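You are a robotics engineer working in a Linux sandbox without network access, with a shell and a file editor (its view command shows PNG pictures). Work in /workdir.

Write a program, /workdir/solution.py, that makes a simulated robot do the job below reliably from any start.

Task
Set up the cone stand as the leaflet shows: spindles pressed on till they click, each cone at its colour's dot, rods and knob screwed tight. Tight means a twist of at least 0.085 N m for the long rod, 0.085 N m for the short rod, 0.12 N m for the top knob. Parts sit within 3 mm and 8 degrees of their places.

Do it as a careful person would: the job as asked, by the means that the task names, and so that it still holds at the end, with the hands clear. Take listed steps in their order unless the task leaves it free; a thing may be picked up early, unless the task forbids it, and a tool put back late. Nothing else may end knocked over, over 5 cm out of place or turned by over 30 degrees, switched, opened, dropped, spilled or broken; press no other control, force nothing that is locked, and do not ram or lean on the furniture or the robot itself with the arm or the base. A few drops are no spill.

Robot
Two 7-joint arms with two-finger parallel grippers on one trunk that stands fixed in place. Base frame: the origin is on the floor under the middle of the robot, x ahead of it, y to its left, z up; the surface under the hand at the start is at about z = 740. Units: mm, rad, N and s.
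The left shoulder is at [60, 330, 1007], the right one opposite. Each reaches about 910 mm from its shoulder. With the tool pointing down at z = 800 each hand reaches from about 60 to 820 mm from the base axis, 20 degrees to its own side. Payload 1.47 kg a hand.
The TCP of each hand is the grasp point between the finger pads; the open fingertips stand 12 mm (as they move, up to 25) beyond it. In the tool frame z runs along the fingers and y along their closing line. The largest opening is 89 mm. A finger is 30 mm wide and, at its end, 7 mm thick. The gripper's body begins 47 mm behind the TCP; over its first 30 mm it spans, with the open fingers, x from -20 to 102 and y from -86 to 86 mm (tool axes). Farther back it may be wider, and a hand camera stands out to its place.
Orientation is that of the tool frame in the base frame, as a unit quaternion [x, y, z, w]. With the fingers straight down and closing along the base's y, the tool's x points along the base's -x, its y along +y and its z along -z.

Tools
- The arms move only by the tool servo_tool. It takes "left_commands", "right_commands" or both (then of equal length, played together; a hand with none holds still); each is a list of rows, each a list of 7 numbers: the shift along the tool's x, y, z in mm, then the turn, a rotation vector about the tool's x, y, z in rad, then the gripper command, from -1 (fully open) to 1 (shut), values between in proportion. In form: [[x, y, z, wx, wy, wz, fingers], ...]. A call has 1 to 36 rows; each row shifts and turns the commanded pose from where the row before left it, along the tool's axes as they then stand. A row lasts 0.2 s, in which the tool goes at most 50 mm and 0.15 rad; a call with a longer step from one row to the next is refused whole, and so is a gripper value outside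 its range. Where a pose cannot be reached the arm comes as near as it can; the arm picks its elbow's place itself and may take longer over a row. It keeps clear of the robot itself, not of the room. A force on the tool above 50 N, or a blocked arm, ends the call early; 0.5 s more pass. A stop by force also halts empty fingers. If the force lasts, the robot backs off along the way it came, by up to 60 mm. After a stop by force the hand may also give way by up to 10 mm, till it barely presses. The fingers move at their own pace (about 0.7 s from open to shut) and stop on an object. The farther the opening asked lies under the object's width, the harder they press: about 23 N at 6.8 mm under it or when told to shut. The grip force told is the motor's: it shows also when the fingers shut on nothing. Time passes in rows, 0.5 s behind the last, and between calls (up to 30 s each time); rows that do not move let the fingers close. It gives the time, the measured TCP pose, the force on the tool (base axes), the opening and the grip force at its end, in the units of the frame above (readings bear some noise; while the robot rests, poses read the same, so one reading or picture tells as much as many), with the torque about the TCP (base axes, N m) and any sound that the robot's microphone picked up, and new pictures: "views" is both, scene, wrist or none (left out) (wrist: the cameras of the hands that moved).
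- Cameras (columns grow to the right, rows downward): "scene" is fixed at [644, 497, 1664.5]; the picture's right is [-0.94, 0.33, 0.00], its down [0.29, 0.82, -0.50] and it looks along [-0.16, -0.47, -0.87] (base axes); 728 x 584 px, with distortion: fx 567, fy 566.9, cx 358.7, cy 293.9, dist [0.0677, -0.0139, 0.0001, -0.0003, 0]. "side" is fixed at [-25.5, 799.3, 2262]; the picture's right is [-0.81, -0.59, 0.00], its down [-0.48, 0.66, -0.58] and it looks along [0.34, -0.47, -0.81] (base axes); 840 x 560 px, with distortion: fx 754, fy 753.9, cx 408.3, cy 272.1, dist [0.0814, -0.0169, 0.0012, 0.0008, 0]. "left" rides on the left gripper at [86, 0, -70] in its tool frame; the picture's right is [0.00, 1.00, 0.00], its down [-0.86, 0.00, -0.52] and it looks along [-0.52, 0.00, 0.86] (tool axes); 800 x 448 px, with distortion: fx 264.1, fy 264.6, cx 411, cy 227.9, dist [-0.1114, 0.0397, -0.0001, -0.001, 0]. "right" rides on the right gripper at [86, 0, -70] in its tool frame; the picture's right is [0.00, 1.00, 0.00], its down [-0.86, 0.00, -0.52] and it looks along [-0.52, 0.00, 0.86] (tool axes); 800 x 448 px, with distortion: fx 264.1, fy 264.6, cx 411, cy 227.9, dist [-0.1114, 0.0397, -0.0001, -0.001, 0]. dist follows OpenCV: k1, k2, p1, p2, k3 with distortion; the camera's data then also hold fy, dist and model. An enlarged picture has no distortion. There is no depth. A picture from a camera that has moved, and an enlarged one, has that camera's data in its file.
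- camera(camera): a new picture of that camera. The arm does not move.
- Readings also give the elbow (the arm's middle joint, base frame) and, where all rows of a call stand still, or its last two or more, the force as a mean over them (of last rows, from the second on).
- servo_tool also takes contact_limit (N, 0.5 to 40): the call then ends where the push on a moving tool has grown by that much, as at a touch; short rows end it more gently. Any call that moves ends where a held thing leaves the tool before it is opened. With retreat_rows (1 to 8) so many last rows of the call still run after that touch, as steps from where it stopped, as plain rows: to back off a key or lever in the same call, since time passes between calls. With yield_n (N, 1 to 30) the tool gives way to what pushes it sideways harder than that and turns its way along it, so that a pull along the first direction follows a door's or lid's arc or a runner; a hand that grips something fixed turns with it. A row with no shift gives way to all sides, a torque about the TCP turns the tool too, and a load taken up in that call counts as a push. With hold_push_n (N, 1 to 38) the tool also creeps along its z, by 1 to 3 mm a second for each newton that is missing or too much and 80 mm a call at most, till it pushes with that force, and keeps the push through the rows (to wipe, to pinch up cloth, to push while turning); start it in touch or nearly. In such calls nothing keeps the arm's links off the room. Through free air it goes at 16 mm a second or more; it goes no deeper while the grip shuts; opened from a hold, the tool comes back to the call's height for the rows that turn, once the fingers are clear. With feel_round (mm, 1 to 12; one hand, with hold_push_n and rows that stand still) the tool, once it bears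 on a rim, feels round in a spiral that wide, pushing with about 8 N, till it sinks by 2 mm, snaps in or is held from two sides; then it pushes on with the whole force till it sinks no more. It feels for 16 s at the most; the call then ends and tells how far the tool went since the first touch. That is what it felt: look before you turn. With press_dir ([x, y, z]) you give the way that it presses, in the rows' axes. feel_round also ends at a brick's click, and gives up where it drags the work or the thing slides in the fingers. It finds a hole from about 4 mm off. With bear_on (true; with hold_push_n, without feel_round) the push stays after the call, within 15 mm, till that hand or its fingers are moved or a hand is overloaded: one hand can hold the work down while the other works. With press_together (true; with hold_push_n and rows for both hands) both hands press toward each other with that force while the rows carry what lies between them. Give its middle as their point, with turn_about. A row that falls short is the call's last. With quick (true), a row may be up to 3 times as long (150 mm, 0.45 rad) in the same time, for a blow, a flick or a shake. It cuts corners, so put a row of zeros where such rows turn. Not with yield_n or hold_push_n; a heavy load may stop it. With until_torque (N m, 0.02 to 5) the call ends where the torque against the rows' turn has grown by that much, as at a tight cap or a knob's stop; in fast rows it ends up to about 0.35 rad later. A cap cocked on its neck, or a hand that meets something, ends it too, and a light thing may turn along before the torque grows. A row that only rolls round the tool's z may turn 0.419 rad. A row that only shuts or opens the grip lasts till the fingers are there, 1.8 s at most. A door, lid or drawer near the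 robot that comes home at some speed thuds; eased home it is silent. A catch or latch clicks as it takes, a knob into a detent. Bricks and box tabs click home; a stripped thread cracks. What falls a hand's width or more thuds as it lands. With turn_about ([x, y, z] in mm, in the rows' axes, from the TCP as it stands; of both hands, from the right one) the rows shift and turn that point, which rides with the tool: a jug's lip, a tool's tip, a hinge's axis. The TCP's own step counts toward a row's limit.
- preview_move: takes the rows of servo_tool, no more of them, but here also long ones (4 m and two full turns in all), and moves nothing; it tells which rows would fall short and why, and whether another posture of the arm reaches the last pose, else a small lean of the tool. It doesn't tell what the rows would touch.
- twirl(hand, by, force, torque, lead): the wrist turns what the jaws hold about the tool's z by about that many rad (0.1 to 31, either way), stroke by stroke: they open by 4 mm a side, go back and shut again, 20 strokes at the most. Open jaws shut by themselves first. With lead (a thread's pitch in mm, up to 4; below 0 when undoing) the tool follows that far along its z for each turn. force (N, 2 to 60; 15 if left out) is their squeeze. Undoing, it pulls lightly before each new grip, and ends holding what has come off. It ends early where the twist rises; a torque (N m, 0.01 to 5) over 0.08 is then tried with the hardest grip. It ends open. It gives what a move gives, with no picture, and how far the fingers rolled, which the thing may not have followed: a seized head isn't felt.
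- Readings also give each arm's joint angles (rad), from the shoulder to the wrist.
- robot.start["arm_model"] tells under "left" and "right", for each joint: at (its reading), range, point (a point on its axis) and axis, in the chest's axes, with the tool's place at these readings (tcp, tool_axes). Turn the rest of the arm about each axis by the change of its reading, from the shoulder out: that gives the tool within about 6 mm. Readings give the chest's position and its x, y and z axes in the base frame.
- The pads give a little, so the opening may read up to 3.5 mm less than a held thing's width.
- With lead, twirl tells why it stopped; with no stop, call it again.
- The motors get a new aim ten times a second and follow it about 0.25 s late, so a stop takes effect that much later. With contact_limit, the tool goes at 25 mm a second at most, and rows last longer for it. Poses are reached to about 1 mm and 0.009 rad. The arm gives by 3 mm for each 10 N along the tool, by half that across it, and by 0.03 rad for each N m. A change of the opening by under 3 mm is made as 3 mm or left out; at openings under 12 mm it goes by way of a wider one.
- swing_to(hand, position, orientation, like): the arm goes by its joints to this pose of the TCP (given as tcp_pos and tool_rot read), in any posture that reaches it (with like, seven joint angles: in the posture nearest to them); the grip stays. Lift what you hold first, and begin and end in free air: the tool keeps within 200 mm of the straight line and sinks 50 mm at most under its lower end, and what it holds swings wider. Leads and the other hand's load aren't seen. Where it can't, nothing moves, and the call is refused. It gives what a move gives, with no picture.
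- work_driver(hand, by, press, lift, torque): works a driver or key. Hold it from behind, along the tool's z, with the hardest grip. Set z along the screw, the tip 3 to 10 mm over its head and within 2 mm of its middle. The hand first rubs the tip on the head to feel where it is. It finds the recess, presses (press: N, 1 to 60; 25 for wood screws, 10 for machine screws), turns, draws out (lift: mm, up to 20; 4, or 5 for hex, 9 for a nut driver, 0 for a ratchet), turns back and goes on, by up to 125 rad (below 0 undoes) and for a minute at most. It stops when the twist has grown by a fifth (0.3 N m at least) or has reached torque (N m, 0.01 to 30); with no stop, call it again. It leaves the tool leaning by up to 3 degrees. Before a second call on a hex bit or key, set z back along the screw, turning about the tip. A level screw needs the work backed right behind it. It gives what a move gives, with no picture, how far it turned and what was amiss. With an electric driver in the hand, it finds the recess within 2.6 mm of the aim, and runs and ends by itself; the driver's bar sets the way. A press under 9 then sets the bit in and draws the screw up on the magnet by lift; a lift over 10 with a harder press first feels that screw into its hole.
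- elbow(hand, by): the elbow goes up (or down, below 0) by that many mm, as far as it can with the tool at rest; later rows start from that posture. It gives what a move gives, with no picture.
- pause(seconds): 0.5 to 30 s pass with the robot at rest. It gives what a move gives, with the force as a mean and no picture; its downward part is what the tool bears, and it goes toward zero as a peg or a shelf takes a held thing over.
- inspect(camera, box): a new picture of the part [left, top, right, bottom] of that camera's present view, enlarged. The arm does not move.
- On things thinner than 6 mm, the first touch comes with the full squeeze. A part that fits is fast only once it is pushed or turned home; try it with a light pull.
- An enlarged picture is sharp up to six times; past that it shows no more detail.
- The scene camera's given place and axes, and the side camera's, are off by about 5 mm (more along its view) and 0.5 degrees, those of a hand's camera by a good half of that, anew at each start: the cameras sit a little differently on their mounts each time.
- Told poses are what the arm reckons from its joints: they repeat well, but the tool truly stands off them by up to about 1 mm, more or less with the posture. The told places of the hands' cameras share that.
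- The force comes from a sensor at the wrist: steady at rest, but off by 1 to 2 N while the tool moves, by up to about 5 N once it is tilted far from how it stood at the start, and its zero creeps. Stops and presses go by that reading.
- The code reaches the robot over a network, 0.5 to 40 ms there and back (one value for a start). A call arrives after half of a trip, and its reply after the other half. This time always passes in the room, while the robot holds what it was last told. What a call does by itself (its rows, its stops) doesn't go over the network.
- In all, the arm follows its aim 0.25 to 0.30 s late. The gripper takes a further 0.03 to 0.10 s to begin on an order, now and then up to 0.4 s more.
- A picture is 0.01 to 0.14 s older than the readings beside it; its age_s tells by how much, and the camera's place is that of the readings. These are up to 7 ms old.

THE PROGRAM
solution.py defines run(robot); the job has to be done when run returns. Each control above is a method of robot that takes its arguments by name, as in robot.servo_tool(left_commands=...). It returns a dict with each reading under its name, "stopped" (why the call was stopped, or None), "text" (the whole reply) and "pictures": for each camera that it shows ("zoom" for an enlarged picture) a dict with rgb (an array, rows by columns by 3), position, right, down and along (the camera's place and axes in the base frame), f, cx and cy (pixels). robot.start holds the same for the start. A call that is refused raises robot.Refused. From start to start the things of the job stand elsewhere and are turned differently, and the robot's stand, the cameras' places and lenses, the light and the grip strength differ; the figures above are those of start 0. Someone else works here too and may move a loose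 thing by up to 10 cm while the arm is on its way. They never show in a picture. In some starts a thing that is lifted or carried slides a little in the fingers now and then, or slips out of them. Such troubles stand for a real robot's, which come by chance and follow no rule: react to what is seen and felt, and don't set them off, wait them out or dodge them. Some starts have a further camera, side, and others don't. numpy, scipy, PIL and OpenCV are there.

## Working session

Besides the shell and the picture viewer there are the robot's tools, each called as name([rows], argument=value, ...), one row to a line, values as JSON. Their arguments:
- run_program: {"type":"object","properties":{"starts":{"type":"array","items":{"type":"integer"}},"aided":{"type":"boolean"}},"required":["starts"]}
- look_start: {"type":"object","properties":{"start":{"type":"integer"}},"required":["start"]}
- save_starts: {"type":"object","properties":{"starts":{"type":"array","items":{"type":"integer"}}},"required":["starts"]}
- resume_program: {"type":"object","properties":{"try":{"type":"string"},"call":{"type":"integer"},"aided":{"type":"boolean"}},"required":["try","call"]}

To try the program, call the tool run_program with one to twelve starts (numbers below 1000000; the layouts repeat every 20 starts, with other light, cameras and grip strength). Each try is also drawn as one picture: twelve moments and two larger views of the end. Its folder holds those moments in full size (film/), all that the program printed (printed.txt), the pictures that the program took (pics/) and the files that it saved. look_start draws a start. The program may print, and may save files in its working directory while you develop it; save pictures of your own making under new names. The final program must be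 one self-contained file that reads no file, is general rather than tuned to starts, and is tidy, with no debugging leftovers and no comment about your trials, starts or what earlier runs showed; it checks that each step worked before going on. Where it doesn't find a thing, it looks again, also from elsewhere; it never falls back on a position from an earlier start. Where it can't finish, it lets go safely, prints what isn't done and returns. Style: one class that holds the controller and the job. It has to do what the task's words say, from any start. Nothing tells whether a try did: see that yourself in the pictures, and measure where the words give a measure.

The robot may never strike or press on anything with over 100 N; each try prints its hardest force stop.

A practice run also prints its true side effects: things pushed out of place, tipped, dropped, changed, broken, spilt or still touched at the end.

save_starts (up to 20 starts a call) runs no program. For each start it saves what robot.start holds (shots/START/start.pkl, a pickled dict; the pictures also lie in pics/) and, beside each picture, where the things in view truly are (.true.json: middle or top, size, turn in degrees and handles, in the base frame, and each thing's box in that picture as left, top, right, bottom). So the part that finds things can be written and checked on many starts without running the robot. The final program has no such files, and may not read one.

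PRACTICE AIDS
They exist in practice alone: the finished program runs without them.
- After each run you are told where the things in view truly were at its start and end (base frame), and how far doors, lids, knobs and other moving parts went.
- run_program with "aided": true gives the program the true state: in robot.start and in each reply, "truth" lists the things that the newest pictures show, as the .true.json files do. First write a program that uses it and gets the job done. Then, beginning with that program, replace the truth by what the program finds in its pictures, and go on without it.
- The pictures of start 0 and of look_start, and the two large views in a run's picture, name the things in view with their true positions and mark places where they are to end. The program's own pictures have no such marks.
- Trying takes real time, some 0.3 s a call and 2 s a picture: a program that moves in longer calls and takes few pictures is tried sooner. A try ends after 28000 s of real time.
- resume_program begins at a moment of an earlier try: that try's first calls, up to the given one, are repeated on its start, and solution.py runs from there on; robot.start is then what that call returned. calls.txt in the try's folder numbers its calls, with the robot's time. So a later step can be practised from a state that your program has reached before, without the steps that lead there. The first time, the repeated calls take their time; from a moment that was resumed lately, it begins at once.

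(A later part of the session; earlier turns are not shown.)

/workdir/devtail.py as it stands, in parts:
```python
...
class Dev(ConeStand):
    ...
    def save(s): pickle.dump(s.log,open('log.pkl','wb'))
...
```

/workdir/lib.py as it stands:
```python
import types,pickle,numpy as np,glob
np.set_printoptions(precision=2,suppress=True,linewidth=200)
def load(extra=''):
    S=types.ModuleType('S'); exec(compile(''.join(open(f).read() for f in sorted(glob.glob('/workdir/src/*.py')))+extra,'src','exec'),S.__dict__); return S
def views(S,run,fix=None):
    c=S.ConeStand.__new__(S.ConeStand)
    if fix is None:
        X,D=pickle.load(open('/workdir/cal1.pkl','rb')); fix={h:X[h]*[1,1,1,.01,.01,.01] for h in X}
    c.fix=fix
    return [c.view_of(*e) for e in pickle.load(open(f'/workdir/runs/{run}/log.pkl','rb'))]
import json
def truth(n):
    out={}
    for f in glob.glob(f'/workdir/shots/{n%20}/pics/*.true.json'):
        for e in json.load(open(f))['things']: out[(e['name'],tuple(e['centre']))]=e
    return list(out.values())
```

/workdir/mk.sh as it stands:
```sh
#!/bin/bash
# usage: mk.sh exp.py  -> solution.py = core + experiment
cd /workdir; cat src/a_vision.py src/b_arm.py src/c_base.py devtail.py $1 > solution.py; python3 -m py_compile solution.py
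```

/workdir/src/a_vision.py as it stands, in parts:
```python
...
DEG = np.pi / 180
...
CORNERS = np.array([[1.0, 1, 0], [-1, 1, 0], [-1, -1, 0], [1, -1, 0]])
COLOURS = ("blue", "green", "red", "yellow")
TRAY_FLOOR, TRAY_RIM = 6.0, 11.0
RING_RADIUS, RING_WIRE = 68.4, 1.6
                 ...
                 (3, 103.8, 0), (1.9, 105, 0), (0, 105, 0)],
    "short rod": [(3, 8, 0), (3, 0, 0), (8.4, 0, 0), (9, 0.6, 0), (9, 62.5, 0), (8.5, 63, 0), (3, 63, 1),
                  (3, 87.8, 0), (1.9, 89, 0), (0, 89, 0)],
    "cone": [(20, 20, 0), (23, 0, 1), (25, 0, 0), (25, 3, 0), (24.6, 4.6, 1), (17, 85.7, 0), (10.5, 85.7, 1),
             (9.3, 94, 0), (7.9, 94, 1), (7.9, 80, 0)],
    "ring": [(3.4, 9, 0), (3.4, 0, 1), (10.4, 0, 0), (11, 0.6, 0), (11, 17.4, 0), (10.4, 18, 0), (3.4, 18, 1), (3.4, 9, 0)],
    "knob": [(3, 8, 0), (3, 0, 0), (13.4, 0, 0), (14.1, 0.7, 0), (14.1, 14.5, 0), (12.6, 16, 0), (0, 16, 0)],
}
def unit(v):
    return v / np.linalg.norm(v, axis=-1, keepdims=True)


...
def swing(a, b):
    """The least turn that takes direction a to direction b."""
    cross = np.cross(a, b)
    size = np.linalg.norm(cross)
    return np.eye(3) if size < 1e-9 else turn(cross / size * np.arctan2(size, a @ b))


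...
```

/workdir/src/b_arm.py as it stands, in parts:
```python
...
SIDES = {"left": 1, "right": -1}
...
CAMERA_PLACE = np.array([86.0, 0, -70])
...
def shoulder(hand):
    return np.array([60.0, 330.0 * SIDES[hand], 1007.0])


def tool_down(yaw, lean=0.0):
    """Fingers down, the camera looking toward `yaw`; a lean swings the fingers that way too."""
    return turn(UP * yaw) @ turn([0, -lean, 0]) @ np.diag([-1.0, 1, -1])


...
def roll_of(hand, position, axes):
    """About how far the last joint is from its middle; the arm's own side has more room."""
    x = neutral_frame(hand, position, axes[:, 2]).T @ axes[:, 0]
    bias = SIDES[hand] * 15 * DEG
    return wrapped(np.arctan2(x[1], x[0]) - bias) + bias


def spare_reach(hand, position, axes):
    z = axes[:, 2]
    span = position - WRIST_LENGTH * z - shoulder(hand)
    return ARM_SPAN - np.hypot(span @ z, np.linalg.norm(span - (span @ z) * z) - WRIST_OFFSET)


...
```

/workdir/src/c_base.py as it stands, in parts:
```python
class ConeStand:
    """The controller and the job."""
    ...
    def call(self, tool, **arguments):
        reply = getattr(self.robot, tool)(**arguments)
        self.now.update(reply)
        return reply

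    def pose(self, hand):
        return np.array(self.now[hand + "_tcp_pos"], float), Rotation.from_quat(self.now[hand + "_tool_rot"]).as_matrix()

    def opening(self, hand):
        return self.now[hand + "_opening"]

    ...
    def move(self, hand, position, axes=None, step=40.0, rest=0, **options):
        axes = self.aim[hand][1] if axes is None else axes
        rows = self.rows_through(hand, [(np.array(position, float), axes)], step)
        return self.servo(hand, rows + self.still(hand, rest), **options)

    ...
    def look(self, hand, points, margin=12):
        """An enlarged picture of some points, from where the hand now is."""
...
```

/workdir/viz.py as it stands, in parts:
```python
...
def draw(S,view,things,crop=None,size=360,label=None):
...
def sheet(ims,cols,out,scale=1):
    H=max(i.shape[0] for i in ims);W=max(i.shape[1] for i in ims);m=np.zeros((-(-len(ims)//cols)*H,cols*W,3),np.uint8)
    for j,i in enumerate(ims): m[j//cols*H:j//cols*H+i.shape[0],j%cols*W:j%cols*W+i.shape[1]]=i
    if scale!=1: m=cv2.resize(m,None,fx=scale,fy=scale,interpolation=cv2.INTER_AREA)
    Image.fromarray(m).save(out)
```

View /workdir/pics/a.png

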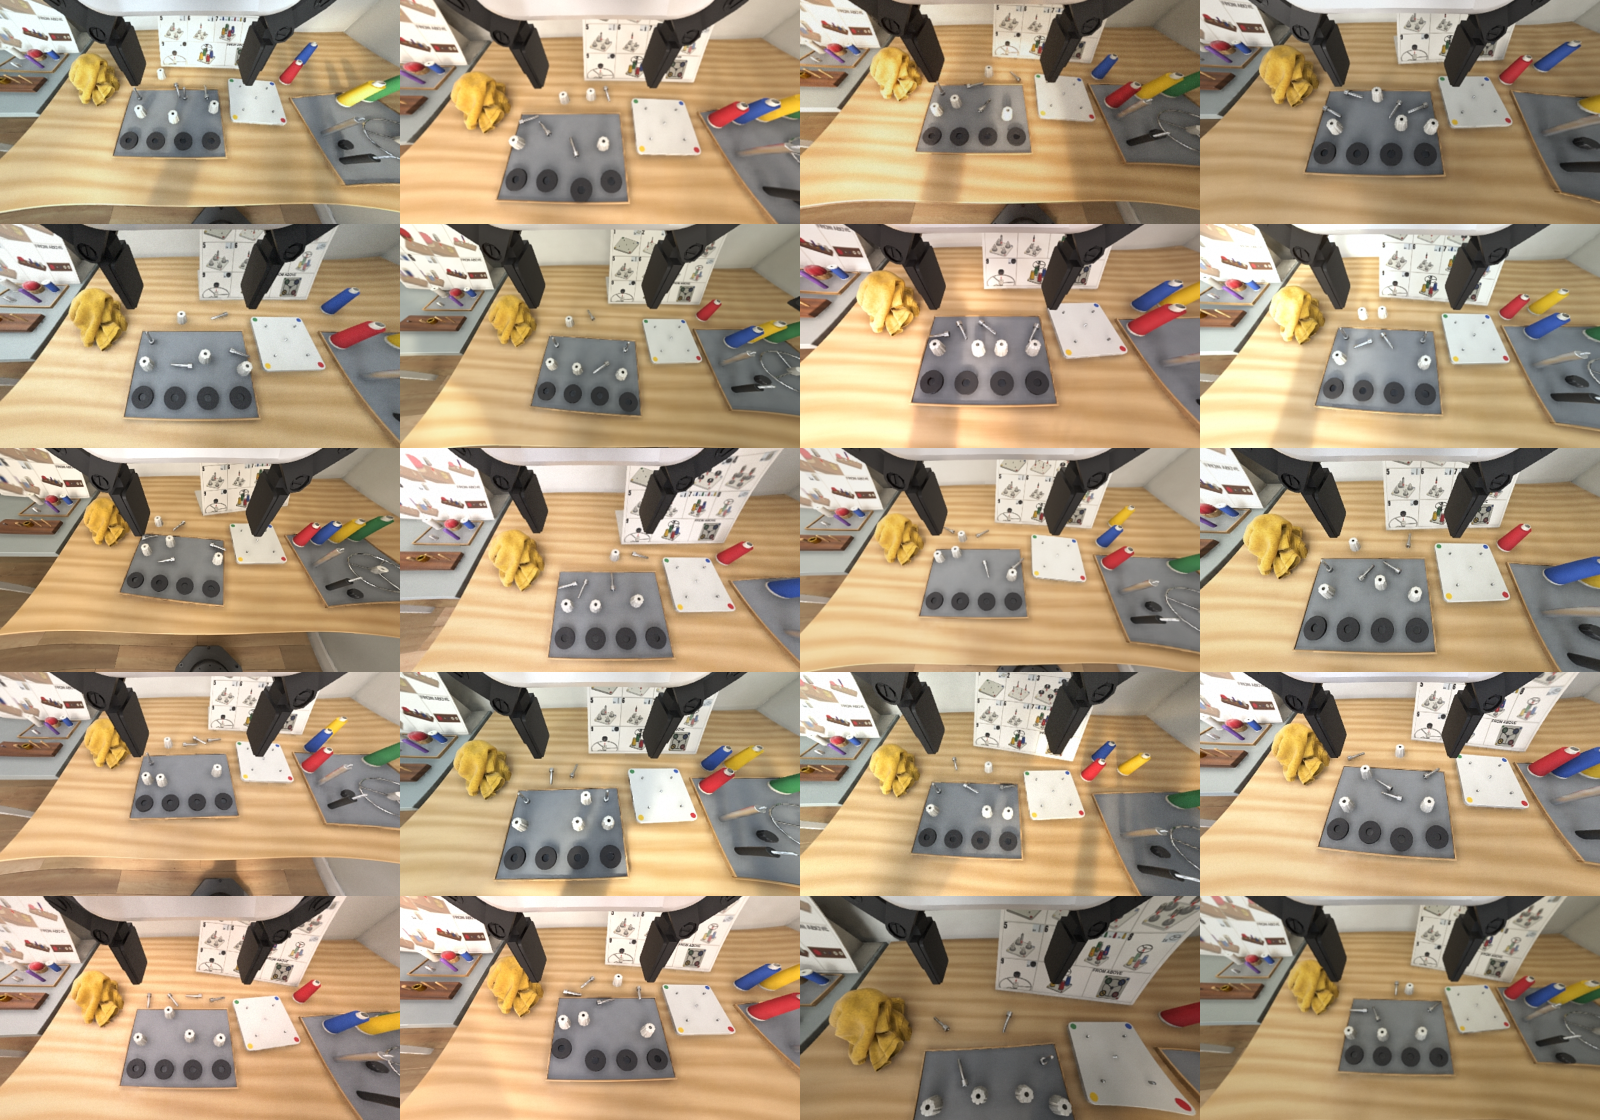

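```bash
cd /workdir; python3 - <<'E'
import re
s=open('src/a_vision.py').read()
s=s.replace('''COLOURS = ("blue", "green", "red", "yellow")\n''','''COLOURS = ("green", "yellow", "red", "blue")\n''')
s=s.replace('''"knob": [(3, 8, 0), (3, 0, 0), (13.4, 0, 0), (14.1, 0.7, 0), (14.1, 14.5, 0), (12.6, 16, 0), (0, 16, 0)],''',
'''"knob": [(3, 5, 0), (3, 0, 1), (9.5, 0, 0), (9.5, 6.2, 0), (14, 6.2, 0), (14, 15.8, 0), (12.1, 18, 1), (0, 18, 0)],''')
s=s.replace('''"ring": [(3.4, 9, 0), (3.4, 0, 1), (10.4, 0, 0), (11, 0.6, 0), (11, 17.4, 0), (10.4, 18, 0), (3.4, 18, 1), (3.4, 9, 0)],''',
'''"ring": [(3.4, 9, 0), (3.4, 0, 1), (10.4, 0, 0), (11, 0.6, 0), (11, 17.4, 1), (10.4, 18, 0), (4.2, 18, 1), (3.4, 17, 0)],''')
s=s.replace('''(9, 62.5, 0), (8.5, 63, 0), (3, 63, 1),
                  (3, 87.8, 0), (1.9, 89, 0), (0, 89, 0)],''','''(9, 62.2, 0), (8.5, 62.8, 0), (3, 62.8, 1),
                  (3, 87.8, 0), (1.9, 89, 1), (0, 89, 0)],''')
open('src/a_vision.py','w').write(s)
E
cat > e4.py <<'E'
SIGHT = np.array([-np.sin(16*DEG), 0, np.cos(16*DEG)])
def vantage(hand, target, eye, yaw):
    while True:
        axes = tool_down(yaw); axes = swing(axes @ SIGHT, unit(target - eye)) @ axes
        position = eye - axes @ CAMERA_PLACE
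        if spare_reach(hand, position, axes) > 20: return position, axes
        eye = eye + 15*unit((shoulder(hand)-eye)*[1,1,0])
def run(robot):
    d=Dev(robot); d.fix={h:np.zeros(6) for h in SIDES}; tags=[]
    def wide(h,tag):
        d.log.append((h,d.call('inspect',camera=h,box=[166.,0.,656.,274.4])['pictures']['zoom'],d.opening(h))); tags.append(tag)
    def go(h,p,R):
        d.move(h,p,R,step=45,rest=1); q,Q=d.pose(h); print('  off',round(np.linalg.norm(q-p),1),'j',d.now[h+'_joint angles'],'elbow',d.now[h+'_elbow'],'roll',round(roll_of(h,p,R),2))
    park=lambda h: go(h,np.array([220.,470*SIDES[h],1040]),tool_down(100*DEG*SIDES[h]))
    park('right')
    go('left',*vantage('left',np.array([560.,0,754]),np.array([440.,40,1130]),0)); wide('left','first')
    c=np.array([e for e in robot.start['truth'] if 'base' in e['name']][0]['centre'],float); c[2]=754
    for h,s in SIDES.items():
        for dx,dy,yaw in((-170,0,20),(-20,20,50),(-30,-140,90),(70,0,180),(-80,40,180),(-30,150,270)):
            go(h,*vantage(h,c,c+[dx,dy*s,240],yaw*s*DEG)); d.look(h,[c+q*100 for q in CORNERS],0); tags.append('cal')
        for dx,ex,dy in((150,60,110),(150,60,360),(-20,-20,380),(-20,-20,130),(-190,-160,130),(-190,-160,380)):
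            go(h,*vantage(h,c+[dx,dy*s,-10],c+[ex,dy*s,290],np.pi)); wide(h,'survey')
        park(h)
    d.save(); pickle.dump((tags,robot.start['truth']),open('tags.pkl','wb'))
E
./mk.sh e4.py
```

```text
(no output)
```

run_program(starts=[12,14], aided=true)

```text
start 12: the program ran to its end; ended at 69 s after 53 calls; force stops 0; side effects: none; picture: runs/015_start12/film.png
truly, at the start (base frame, mm): cone stand base middle [659.0, -87.0, 752.0], turned -93.0 degrees; cone pad middle [494.0, 309.0, 750.0], turned -88.0 degrees; cone holder middle [574.0, 312.0, 763.0], turned -88.0 degrees; yellow thread cone middle [797.0, -404.0, 787.0], turned 168.0 degrees; cone pad middle [497.0, 231.0, 750.0], turned -88.0 degrees; cone holder middle [743.0, 264.0, 757.0], turned 70.0 degrees; red thread cone middle [629.0, -251.0, 793.0], turned 36.0 degrees; cone pad middle [499.0, 153.0, 750.0], turned -88.0 degrees; cone holder middle [568.0, 264.0, 763.0], turned 95.0 degrees; green thread cone middle [656.0, -497.0, 793.0], turned -92.0 degrees; cone pad middle [501.0, 75.0, 750.0], turned -88.0 degrees; cone holder middle [604.0, 88.0, 763.0], turned 46.0 degrees; blue thread cone middle [728.0, -313.0, 787.0], turned 133.0 degrees; thread guide ring middle [513.0, -445.0, 755.0], turned -92.0 degrees; cone spindle middle [644.0, 314.0, 775.0], turned -88.0 degrees; cone spindle middle [741.0, 178.0, 746.0], turned -19.0 degrees
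truly, at the end (base frame, mm): cone stand base middle [659.0, -87.0, 752.0], turned -93.0 degrees; cone pad middle [494.0, 309.0, 750.0], turned -88.0 degrees; cone holder middle [574.0, 312.0, 763.0], turned -88.0 degrees; yellow thread cone middle [797.0, -404.0, 787.0], turned 168.0 degrees; cone pad middle [497.0, 231.0, 750.0], turned -88.0 degrees; cone holder middle [743.0, 264.0, 757.0], turned 70.0 degrees; red thread cone middle [629.0, -251.0, 793.0], turned 36.0 degrees; cone pad middle [499.0, 153.0, 750.0], turned -88.0 degrees; cone holder middle [568.0, 264.0, 763.0], turned 95.0 degrees; green thread cone middle [656.0, -497.0, 793.0], turned -92.0 degrees; cone pad middle [501.0, 75.0, 750.0], turned -88.0 degrees; cone holder middle [604.0, 88.0, 763.0], turned 46.0 degrees; blue thread cone middle [728.0, -313.0, 787.0], turned 133.0 degrees; thread guide ring middle [513.0, -445.0, 755.0], turned -92.0 degrees; cone spindle middle [644.0, 314.0, 775.0], turned -88.0 degrees; cone spindle middle [741.0, 178.0, 746.0], turned -19.0 degrees
0.644, -2.663] elbow [119.9, -229.9, 1281.1] roll -2.45
31 servo r [687.6, -147.2, 902.8] F [-0.6, 0.2, -0.3] T [-0.01, -0.08, -0.02] o 88.8 0.1 t 42.4 rt 0.5
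  off 0.6 j [0.578, 0.867, -0.714, 1.126, 0.826, 1.461, -2.429] elbow [287.0, -223.1, 1166.1] roll -1.96
33 servo r [638.1, -47.2, 947.5] F [0.1, 0.1, 0.0] T [-0.02, 0.02, -0.02] o 88.8 0.1 t 44.8 rt 0.6
  off 0.3 j [1.143, 0.942, -1.107, 1.154, 0.546, 1.415, -1.388] elbow [206.9, -120.9, 1160.1] roll -1.19
35 servo r [642.4, -86.9, 924.1] F [0.1, 0.0, 0.4] T [0.01, 0.02, 0.01] o 88.8 0.1 t 48.0 rt 0.8
  off 0.4 j [1.089, 0.974, -1.232, 1.274, 0.904, 1.482, -0.047] elbow [221.1, -129.0, 1157.0] roll 0.4
37 servo r [547.2, -110.3, 889.0] F [-0.5, -0.1, 0.1] T [0.02, -0.04, 0.02] o 88.8 0.1 t 49.8 rt 0.4
  off 0.6 j [1.918, 0.764, -1.44, 2.314, 1.496, 0.457, -0.517] elbow [37.8, -117.0, 1214.0] roll 0.5
39 servo r [637.2, -135.4, 950.7] F [-0.2, 0.1, 0.1] T [-0.03, -0.03, -0.02] o 88.8 0.1 t 53.2 rt 0.8
  off 0.5 j [1.192, 0.833, -1.365, 1.614, 1.131, 1.37, 1.271] elbow [191.1, -140.8, 1195.9] roll 1.94
41 servo r [684.3, -196.6, 938.0] F [-0.2, 0.2, 0.6] T [-0.02, 0.03, -0.01] o 88.8 0.2 t 56.6 rt 0.8
  off 0.8 j [1.36, 0.82, -1.323, 1.899, 1.152, 0.639, -0.473] elbow [156.9, -122.8, 1197.1] roll 0.23
43 servo r [684.6, -447.1, 938.4] F [-0.4, 0.3, 0.4] T [-0.04, -0.01, -0.02] o 88.8 0.1 t 58.7 rt 0.5
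  off 0.3 j [0.855, 0.679, -1.246, 1.902, 1.269, 0.73, -1.023] elbow [226.9, -214.1, 1224.1] roll -0.2
45 servo r [575.5, -466.9, 953.3] F [-0.1, 0.2, 0.2] T [-0.02, 0.0, -0.02] o 88.8 0.1 t 60.2 rt 0.3
  off 0.3 j [1.1, 0.609, -1.585, 2.053, 0.899, 0.995, -0.881] elbow [182.0, -204.8, 1247.7] roll -0.26
47 servo r [575.5, -216.6, 953.3] F [-0.1, -0.1, 0.2] T [0.02, -0.02, 0.01] o 88.8 0.1 t 62.3 rt 0.5
  off 0.5 j [1.637, 0.82, -1.67, 2.066, 0.969, 1.047, -0.415] elbow [98.2, -115.9, 1210.9] roll 0.22
49 servo r [427.1, -216.8, 959.5] F [-0.3, -0.1, 0.1] T [0.02, -0.02, -0.01] o 88.8 0.0 t 63.9 rt 0.4
  off 0.4 j [2.169, 0.965, -2.091, 2.436, 0.88, 1.236, -0.386] elbow [-29.9, -118.1, 1195.0] roll 0.3
51 servo r [427.2, -467.7, 960.0] F [-0.3, 0.1, 0.0] T [0.0, -0.03, 0.0] o 88.8 0.0 t 65.9 rt 0.5
  off 0.8 j [1.745, 0.611, -2.251, 2.438, 0.651, 1.051, -0.887] elbow [75.9, -184.0, 1266.0] roll -0.36
53 servo r [220.2, -469.6, 1040.6] F [-0.1, -0.2, 0.2] T [0.03, -0.01, -0.01] o 88.8 0.0 t 68.9 rt 0.7
  off 0.7 j [1.997, 0.998, -2.89, 2.546, 0.213, 1.576, -2.398] elbow [-18.9, -125.0, 1208.2] roll -2.12

start 14: the program ran to its end; ended at 67 s after 53 calls; force stops 0; side effects: none; picture: runs/015_start14/film.png
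truly, at the start (base frame, mm): cone stand base middle [498.0, -125.0, 752.0], turned -88.0 degrees; cone pad middle [349.0, 267.0, 750.0], turned -91.0 degrees; cone holder middle [429.0, 265.0, 763.0], turned -91.0 degrees; yellow thread cone middle [601.0, -453.0, 787.0], turned -165.0 degrees; cone pad middle [347.0, 189.0, 750.0], turned -91.0 degrees; cone holder middle [428.0, 94.0, 763.0], turned 81.0 degrees; red thread cone middle [572.0, -284.0, 787.0], turned -101.0 degrees; cone pad middle [345.0, 111.0, 750.0], turned -91.0 degrees; cone holder middle [599.0, 95.0, 757.0], turned 110.0 degrees; green thread cone middle [465.0, -547.0, 793.0], turned -88.0 degrees; cone pad middle [344.0, 33.0, 750.0], turned -91.0 degrees; cone holder middle [424.0, 31.0, 763.0], turned -91.0 degrees; blue thread cone middle [660.0, -363.0, 787.0], turned -176.0 degrees; thread guide ring middle [318.0, -505.0, 755.0], turned -88.0 degrees; cone spindle middle [499.0, 263.0, 775.0], turned -91.0 degrees; cone spindle middle [623.0, 227.0, 746.0], turned 132.0 degrees
truly, at the end (base frame, mm): cone stand base middle [498.0, -125.0, 752.0], turned -88.0 degrees; cone pad middle [349.0, 267.0, 750.0], turned -91.0 degrees; cone holder middle [429.0, 265.0, 763.0], turned -91.0 degrees; yellow thread cone middle [601.0, -453.0, 787.0], turned -165.0 degrees; cone pad middle [347.0, 189.0, 750.0], turned -91.0 degrees; cone holder middle [428.0, 94.0, 763.0], turned 81.0 degrees; red thread cone middle [572.0, -284.0, 787.0], turned -101.0 degrees; cone pad middle [345.0, 111.0, 750.0], turned -91.0 degrees; cone holder middle [599.0, 95.0, 757.0], turned 110.0 degrees; green thread cone middle [465.0, -547.0, 793.0], turned -88.0 degrees; cone pad middle [344.0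, 33.0, 750.0], turned -91.0 degrees; cone holder middle [424.0, 31.0, 763.0], turned -91.0 degrees; blue thread cone middle [660.0, -363.0, 787.0], turned -176.0 degrees; thread guide ring middle [318.0, -505.0, 755.0], turned -88.0 degrees; cone spindle middle [499.0, 263.0, 775.0], turned -91.0 degrees; cone spindle middle [623.0, 227.0, 746.0], turned 132.0 degrees
 [59.1, -449.0, 1279.8] roll -2.37
31 servo r [527.2, -185.3, 903.1] F [-0.1, 0.5, -0.1] T [-0.05, -0.01, 0.0] o 88.8 0.0 t 40.4 rt 0.5
  off 0.1 j [2.244, -0.38, -1.976, 2.047, -0.051, 0.967, -2.025] elbow [178.2, -400.0, 1271.2] roll -1.97
33 servo r [477.0, -85.5, 947.9] F [-0.4, 0.0, 0.3] T [0.02, -0.06, 0.01] o 88.8 0.1 t 42.6 rt 0.5
  off 0.2 j [2.768, -0.216, -2.053, 1.962, -0.482, 1.203, -0.679] elbow [158.0, -318.0, 1288.0] roll -1.1
35 servo r [481.1, -125.1, 923.6] F [0.1, 0.2, 0.2] T [-0.02, 0.02, 0.0] o 88.8 0.1 t 45.7 rt 0.7
  off 1.0 j [2.56, -0.093, -2.086, 2.114, -0.098, 0.99, 0.527] elbow [129.0, -321.0, 1296.0] roll 0.45
37 servo r [386.2, -148.5, 889.1] F [-0.6, -0.1, -0.3] T [0.03, -0.11, -0.01] o 88.8 0.2 t 47.5 rt 0.5
  off 0.8 j [3.061, 0.565, -2.194, 2.925, 0.955, 0.103, 0.023] elbow [-67.2, -277.0, 1271.1] roll 0.62
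39 servo r [476.9, -173.7, 950.8] F [-0.4, 0.0, -0.3] T [0.02, -0.05, -0.02] o 88.8 0.1 t 50.8 rt 0.8
  off 0.5 j [2.152, 0.45, -2.005, 2.293, 0.791, 1.045, 1.321] elbow [41.0, -214.1, 1280.0] roll 1.95
41 servo r [523.8, -234.4, 938.1] F [-0.8, -0.2, -0.3] T [0.03, -0.13, 0.01] o 88.8 0.0 t 54.2 rt 0.8
  off 0.9 j [2.412, 0.374, -2.112, 2.58, 0.559, 0.241, -0.154] elbow [29.0, -242.0, 1289.9] roll 0.23
43 servo r [524.2, -484.2, 938.3] F [-0.9, -0.2, -0.4] T [0.04, -0.13, 0.01] o 88.8 0.1 t 56.9 rt 0.7
  off 1.1 j [2.342, 0.169, -2.665, 2.485, 0.784, 0.347, -0.993] elbow [75.1, -310.9, 1304.0] roll -0.36
45 servo r [414.3, -504.3, 952.7] F [-0.3, 0.2, -0.1] T [-0.02, -0.05, -0.02] o 88.8 0.0 t 58.2 rt 0.4
  off 0.8 j [2.129, 0.447, -2.672, 2.538, 0.48, 0.824, -0.859] elbow [34.8, -245.9, 1291.1] roll -0.47
47 servo r [414.9, -256.1, 953.1] F [-0.3, -0.2, -0.5] T [0.04, -0.06, 0.01] o 88.8 0.1 t 60.9 rt 0.6
  off 1.1 j [2.435, 0.845, -2.286, 2.627, 0.742, 0.963, -0.346] elbow [-62.9, -173.1, 1226.9] roll 0.22
49 servo r [265.9, -255.7, 959.8] F [-0.3, -0.2, 0.1] T [0.04, -0.05, 0.0] o 88.8 0.1 t 62.5 rt 0.4
  off 0.7 j [2.686, 1.438, -2.545, 2.854, 0.648, 1.501, -0.295] elbow [-182.9, -178.1, 1089.2] roll 0.38
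51 servo r [266.1, -505.7, 959.2] F [-0.6, -0.1, -0.3] T [0.02, -0.09, -0.01] o 88.8 0.0 t 64.5 rt 0.6
  off 0.9 j [1.887, 0.904, -2.766, 2.751, 0.478, 1.197, -1.162] elbow [16.0, -134.0, 1227.0] roll -0.73
53 servo r [220.2, -470.2, 1040.2] F [-0.2, 0.2, -0.3] T [-0.04, -0.04, -0.01] o 88.8 0.0 t 67.3 rt 0.7
  off 0.3 j [1.993, 0.997, -2.887, 2.545, 0.211, 1.576, -2.405] elbow [-17.8, -125.0, 1209.1] roll -2.12
```

```bash
cd /workdir; grep -E "off|reach" runs/015_start12/printed.txt | cut -c1-220
```

```text
  off 0.6 j [0.323, -1.218, -0.529, 2.506, -0.506, 1.778, -1.382] elbow [-178.1, -436.9, 1150.9] roll -2.12
  off 1.0 j [0.716, 0.206, -0.199, 1.536, 0.113, 1.332, -2.67] elbow [150.0, 264.9, 1283.1] roll 2.6
  off 0.3 j [0.864, 0.445, -0.22, 1.611, -0.08, 0.768, -2.121] elbow [180.8, 205.9, 1249.1] roll 2.21
  off 0.5 j [0.468, 0.923, -0.108, 0.894, 0.428, 1.278, -2.028] elbow [298.9, 214.9, 1141.9] roll 1.76
  off 0.5 j [1.028, 0.775, -0.496, 1.148, 0.11, 1.131, -0.997] elbow [204.0, 139.1, 1184.0] roll 1.01
  off 0.2 j [0.983, 0.869, -0.648, 1.073, 0.51, 1.229, 0.422] elbow [225.1, 139.1, 1164.0] roll -0.64
  off 0.2 j [1.611, 0.569, -0.913, 2.051, 0.382, 0.216, 0.593] elbow [93.8, 144.0, 1236.9] roll -0.76
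  off 0.5 j [1.063, 0.761, -0.857, 1.302, 0.834, 1.169, 1.731] elbow [205.1, 151.1, 1195.0] roll -2.18
  off 0.8 j [1.222, 0.686, -0.874, 1.66, 0.401, 0.522, 0.307] elbow [170.0, 144.9, 1211.8] roll -0.48
  off 0.5 j [0.859, 0.358, -0.777, 2.03, 0.499, 0.311, -0.248] elbow [178.1, 250.0, 1268.1] roll -0.1
  off 0.6 j [1.136, -0.014, -1.056, 2.183, -0.049, 0.686, 0.112] elbow [110.9, 330.0, 1300.1] roll -0.07
  off 0.6 j [1.332, 0.363, -0.873, 1.848, 0.194, 0.815, 0.41] elbow [131.0, 208.0, 1268.8] roll -0.51
  off 0.7 j [1.6, -0.152, -0.857, 2.206, -0.302, 0.922, 0.911] elbow [99.9, 339.0, 1302.0] roll -0.66
  off 1.0 j [1.148, -0.785, -0.892, 2.512, -0.733, 1.114, 0.689] elbow [22.1, 513.9, 1238.2] roll -0.1
  off 0.3 j [0.934, -1.583, -0.571, 2.435, -0.707, 2.161, -0.895] elbow [-92.0, 583.0, 1048.2] roll 2.12
  off 0.8 j [1.442, 0.288, -1.086, 2.025, 0.328, 0.644, -2.663] elbow [119.9, -229.9, 1281.1] roll -2.45
  off 0.6 j [0.578, 0.867, -0.714, 1.126, 0.826, 1.461, -2.429] elbow [287.0, -223.1, 1166.1] roll -1.96
  off 0.3 j [1.143, 0.942, -1.107, 1.154, 0.546, 1.415, -1.388] elbow [206.9, -120.9, 1160.1] roll -1.19
  off 0.4 j [1.089, 0.974, -1.232, 1.274, 0.904, 1.482, -0.047] elbow [221.1, -129.0, 1157.0] roll 0.4
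  off 0.6 j [1.918, 0.764, -1.44, 2.314, 1.496, 0.457, -0.517] elbow [37.8, -117.0, 1214.0] roll 0.5
  off 0.5 j [1.192, 0.833, -1.365, 1.614, 1.131, 1.37, 1.271] elbow [191.1, -140.8, 1195.9] roll 1.94
  off 0.8 j [1.36, 0.82, -1.323, 1.899, 1.152, 0.639, -0.473] elbow [156.9, -122.8, 1197.1] roll 0.23
  off 0.3 j [0.855, 0.679, -1.246, 1.902, 1.269, 0.73, -1.023] elbow [226.9, -214.1, 1224.1] roll -0.2
  off 0.3 j [1.1, 0.609, -1.585, 2.053, 0.899, 0.995, -0.881] elbow [182.0, -204.8, 1247.7] roll -0.26
  off 0.5 j [1.637, 0.82, -1.67, 2.066, 0.969, 1.047, -0.415] elbow [98.2, -115.9, 1210.9] roll 0.22
  off 0.4 j [2.169, 0.965, -2.091, 2.436, 0.88, 1.236, -0.386] elbow [-29.9, -118.1, 1195.0] roll 0.3
  off 0.8 j [1.745, 0.611, -2.251, 2.438, 0.651, 1.051, -0.887] elbow [75.9, -184.0, 1266.0] roll -0.36
  off 0.7 j [1.997, 0.998, -2.89, 2.546, 0.213, 1.576, -2.398] elbow [-18.9, -125.0, 1208.2] roll -2.12
```

```bash
cd /workdir; python3 -c "
import pickle,numpy as np
np.set_printoptions(precision=3,suppress=True)
for n in (1,14):
  s=pickle.load(open(f'shots/{n}/start.pkl','rb')); m=s['arm_model']
  for h in m:
    print(h, m[h].keys() if isinstance(m[h],dict) else '')
    for k,v in m[h].items():
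        if isinstance(v,list) and isinstance(v[0],dict):
            for j in v: print('  ',j)
        else: print(k,v)
" | head -24
cat > t5.py <<'E'
import lib,viz,sys,pickle,numpy as np
S=lib.load(); V=lib.views(S,sys.argv[1],{h:np.zeros(6) for h in S.SIDES})
viz.sheet([viz.draw(S,v,[]) for v in V],4,'pics/a.png',.5)
E
python3 t5.py 015_start14
```

```text
left dict_keys(['at', 'range', 'point', 'axis', 'slides', 'tcp', 'tool_axes'])
at [0.68609, -0.27245, -0.25185, 2.13471, -0.07348, 1.26955, -2.67838]
range [[-3.05433, 3.05433], [-2.02458, 2.05949], [-3.05433, 3.05433], [-0.05236, 3.15905], [-3.05433, 3.05433], [-1.65806, 3.10669], [-3.05433, 3.05433]]
point [[60.0, 330.0, 0.0], [60.0, 330.0, 0.0], [-1.0, 379.9, 282.2], [45.2, 359.0, 295.9], [360.7, 207.3, 268.9], [360.7, 207.3, 268.9], [429.0, 173.4, 172.0]]
axis [[0.0, 0.0, -1.0], [0.6336, 0.7737, 0.0], [0.2082, -0.1705, -0.9631], [0.4278, 0.9014, -0.0671], [-0.8546, 0.4276, 0.2946], [0.4483, 0.8939, 0.0031], [-0.0034, -0.0018, 1.0]]
slides [False, False, False, False, False, False, False]
tcp [429.5, 173.7, 22.2]
tool_axes [[-1.0, 0.0017, -0.0034], [0.0017, 1.0, 0.0018], [0.0034, 0.0018, -1.0]]
right dict_keys(['at', 'range', 'point', 'axis', 'slides', 'tcp', 'tool_axes'])
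at [1.62281, -0.60179, -1.0842, 2.16229, -0.5414, 1.32802, -2.37382]
range [[-3.05433, 3.05433], [-2.02458, 2.05949], [-3.05433, 3.05433], [-0.05236, 3.15905], [-3.05433, 3.05433], [-1.65806, 3.10669], [-3.05433, 3.05433]]
point [[60.0, -330.0, 0.0], [60.0, -330.0, 0.0], [68.6, -495.7, 241.5], [113.9, -473.0, 255.4], [392.7, -260.3, 237.7], [392.7, -260.3, 237.7], [447.5, -207.6, 140.8]]
axis [[0.0, 0.0, 1.0], [-0.9986, -0.052, 0.0], [0.0294, -0.5654, 0.8243], [-0.5049, 0.7033, 0.5004], [0.6997, 0.673, -0.2399], [-0.6932, 0.7207, 0.0001], [0.0003, 0.0005, -1.0]]
slides [False, False, False, False, False, False, False]
tcp [447.6, -207.5, -9.0]
tool_axes [[-1.0, 0.0018, -0.0003], [0.0018, 1.0, 0.0005], [0.0003, 0.0005, -1.0]]
left dict_keys(['at', 'range', 'point', 'axis', 'slides', 'tcp', 'tool_axes'])
at [0.69639, -0.21171, -0.01972, 1.92929, -0.00454, 1.42558, -2.46528]
range [[-3.05433, 3.05433], [-2.02458, 2.05949], [-3.05433, 3.05433], [-0.05236, 3.15905], [-3.05433, 3.05433], [-1.65806, 3.10669], [-3.05433, 3.05433]]
point [[60.0, 330.0, 0.0], [60.0, 330.0, 0.0], [12.8, 369.5, 286.5], [52.8, 337.4, 297.5], [325.8, 118.1, 324.0], [325.8, 118.1, 324.0], [384.9, 70.5, 226.9]]
axis [[0.0, 0.0, -1.0], [0.6414, 0.7672, 0.0], [0.1611, -0.1347, -0.9777], [0.6265, 0.7794, -0.0041], [-0.7706, 0.6202, 0.1464], [0.627, 0.779, 0.0003], [0.0012, -0.0013, 1.0]]
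slides [False, False, False, False, False, False, False]
tcp [384.7, 70.7, 77.1]
tool_axes [[-1.0, 0.0014, 0.0012], [0.0014, 1.0, 0.0013], [-0.0012, 0.0013, -1.0]]
```

View /workdir/pics/a.png

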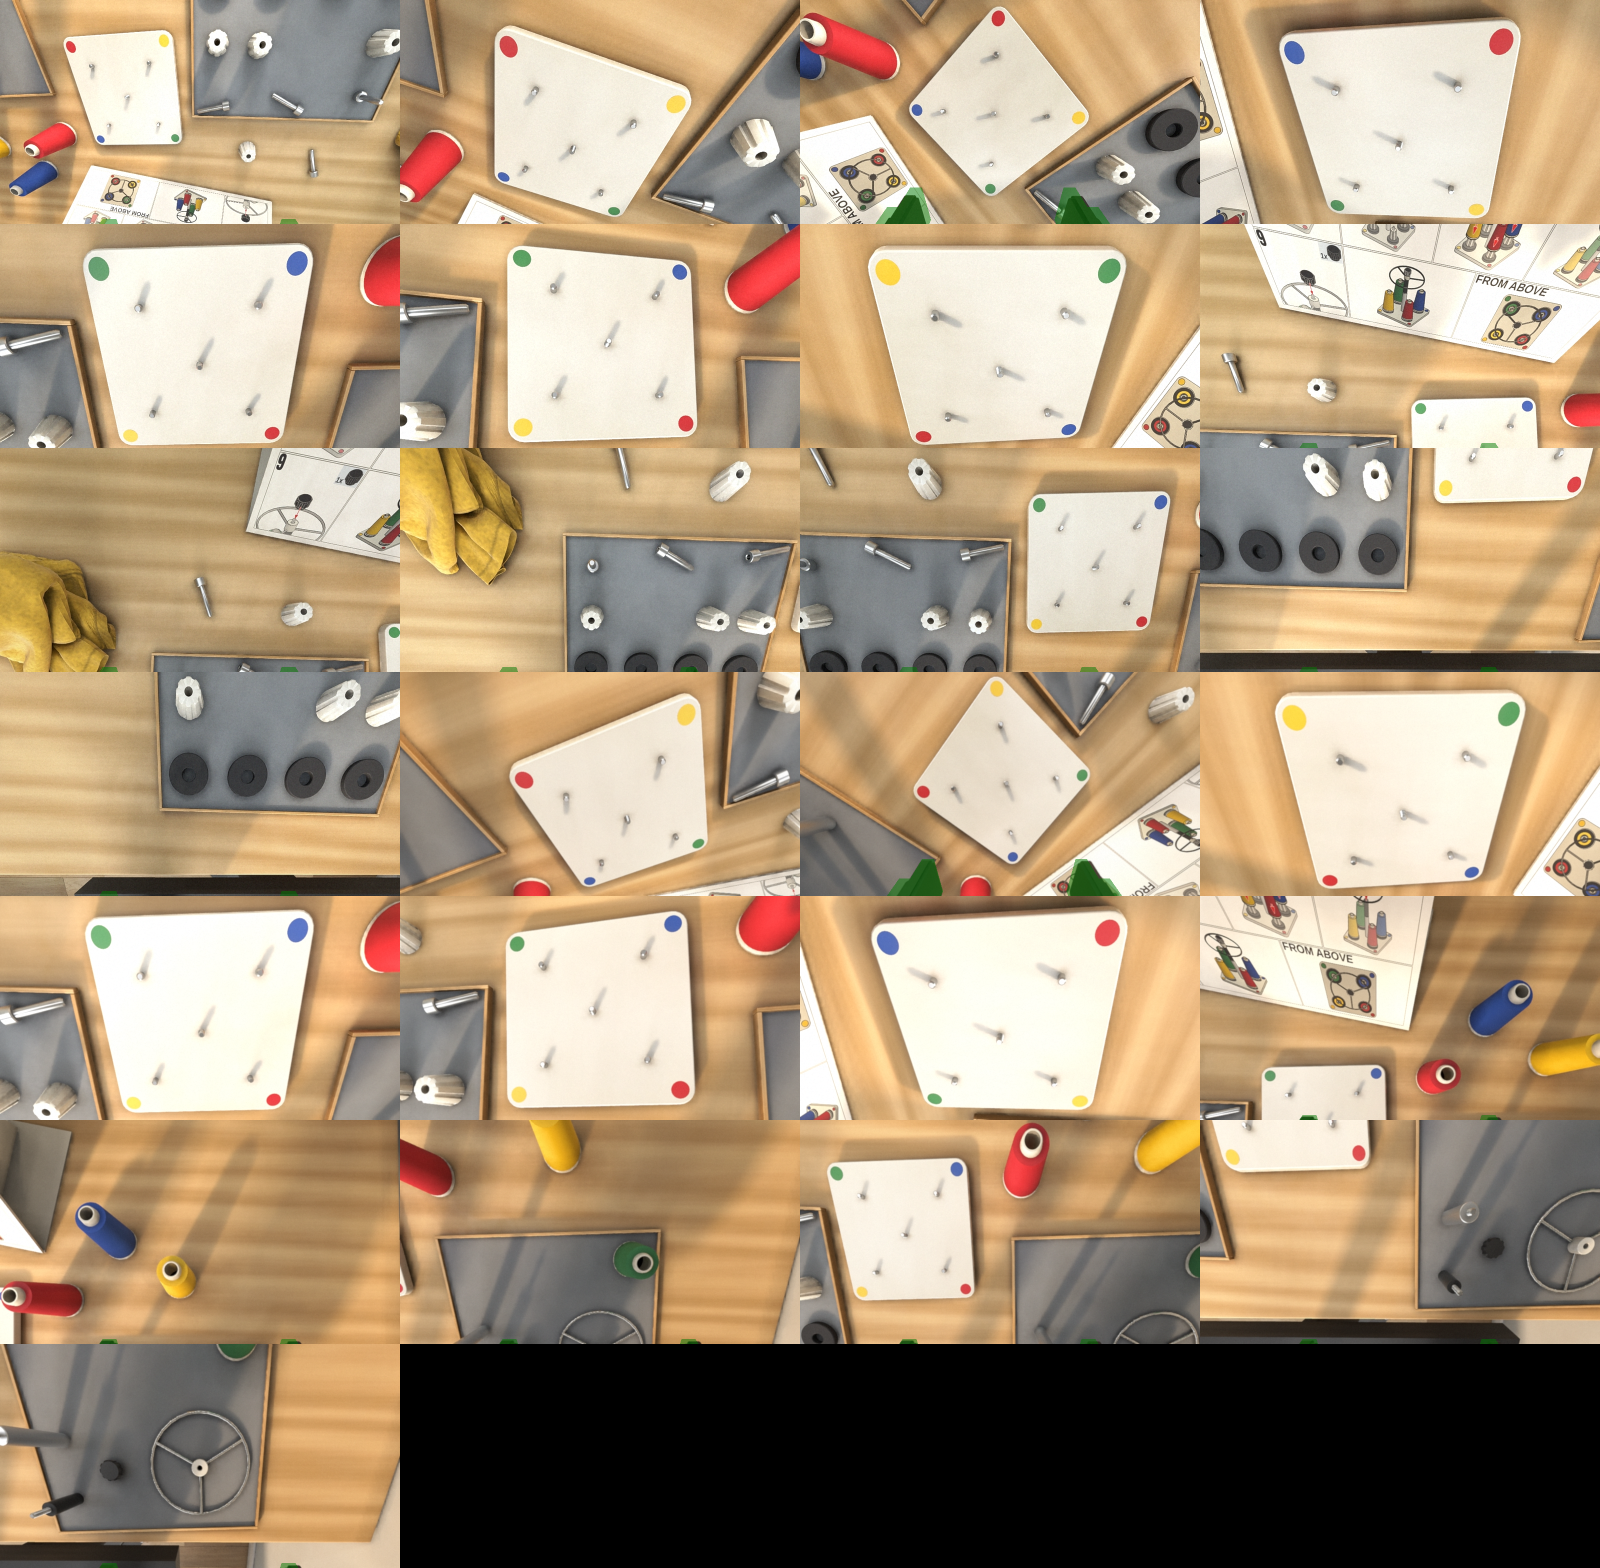

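```bash
cd /workdir; python3 - <<'E'
s=open('e4.py').read()
s=s.replace("((150,60,110),(150,60,360),(-20,-20,380),(-20,-20,130),(-190,-160,130),(-190,-160,380))","((170,70,130),(170,70,340),(40,40,360),(40,40,150),(-90,-70,130),(-90,-70,340),(-220,-170,360),(-220,-170,150))").replace("dy*s,290]","dy*s,320]")
s=s.replace("d=Dev(robot);","d=Dev(robot); d.call=lambda *a,**k: ConeStand.call(d,*a,**k); f=open('moves.txt','w');")
s=s.replace("round(roll_of(h,p,R),2))","round(roll_of(h,p,R),2),file=f,flush=True)")
open('e4.py','w').write(s)
E
./mk.sh e4.py
```

```text
(no output)
```

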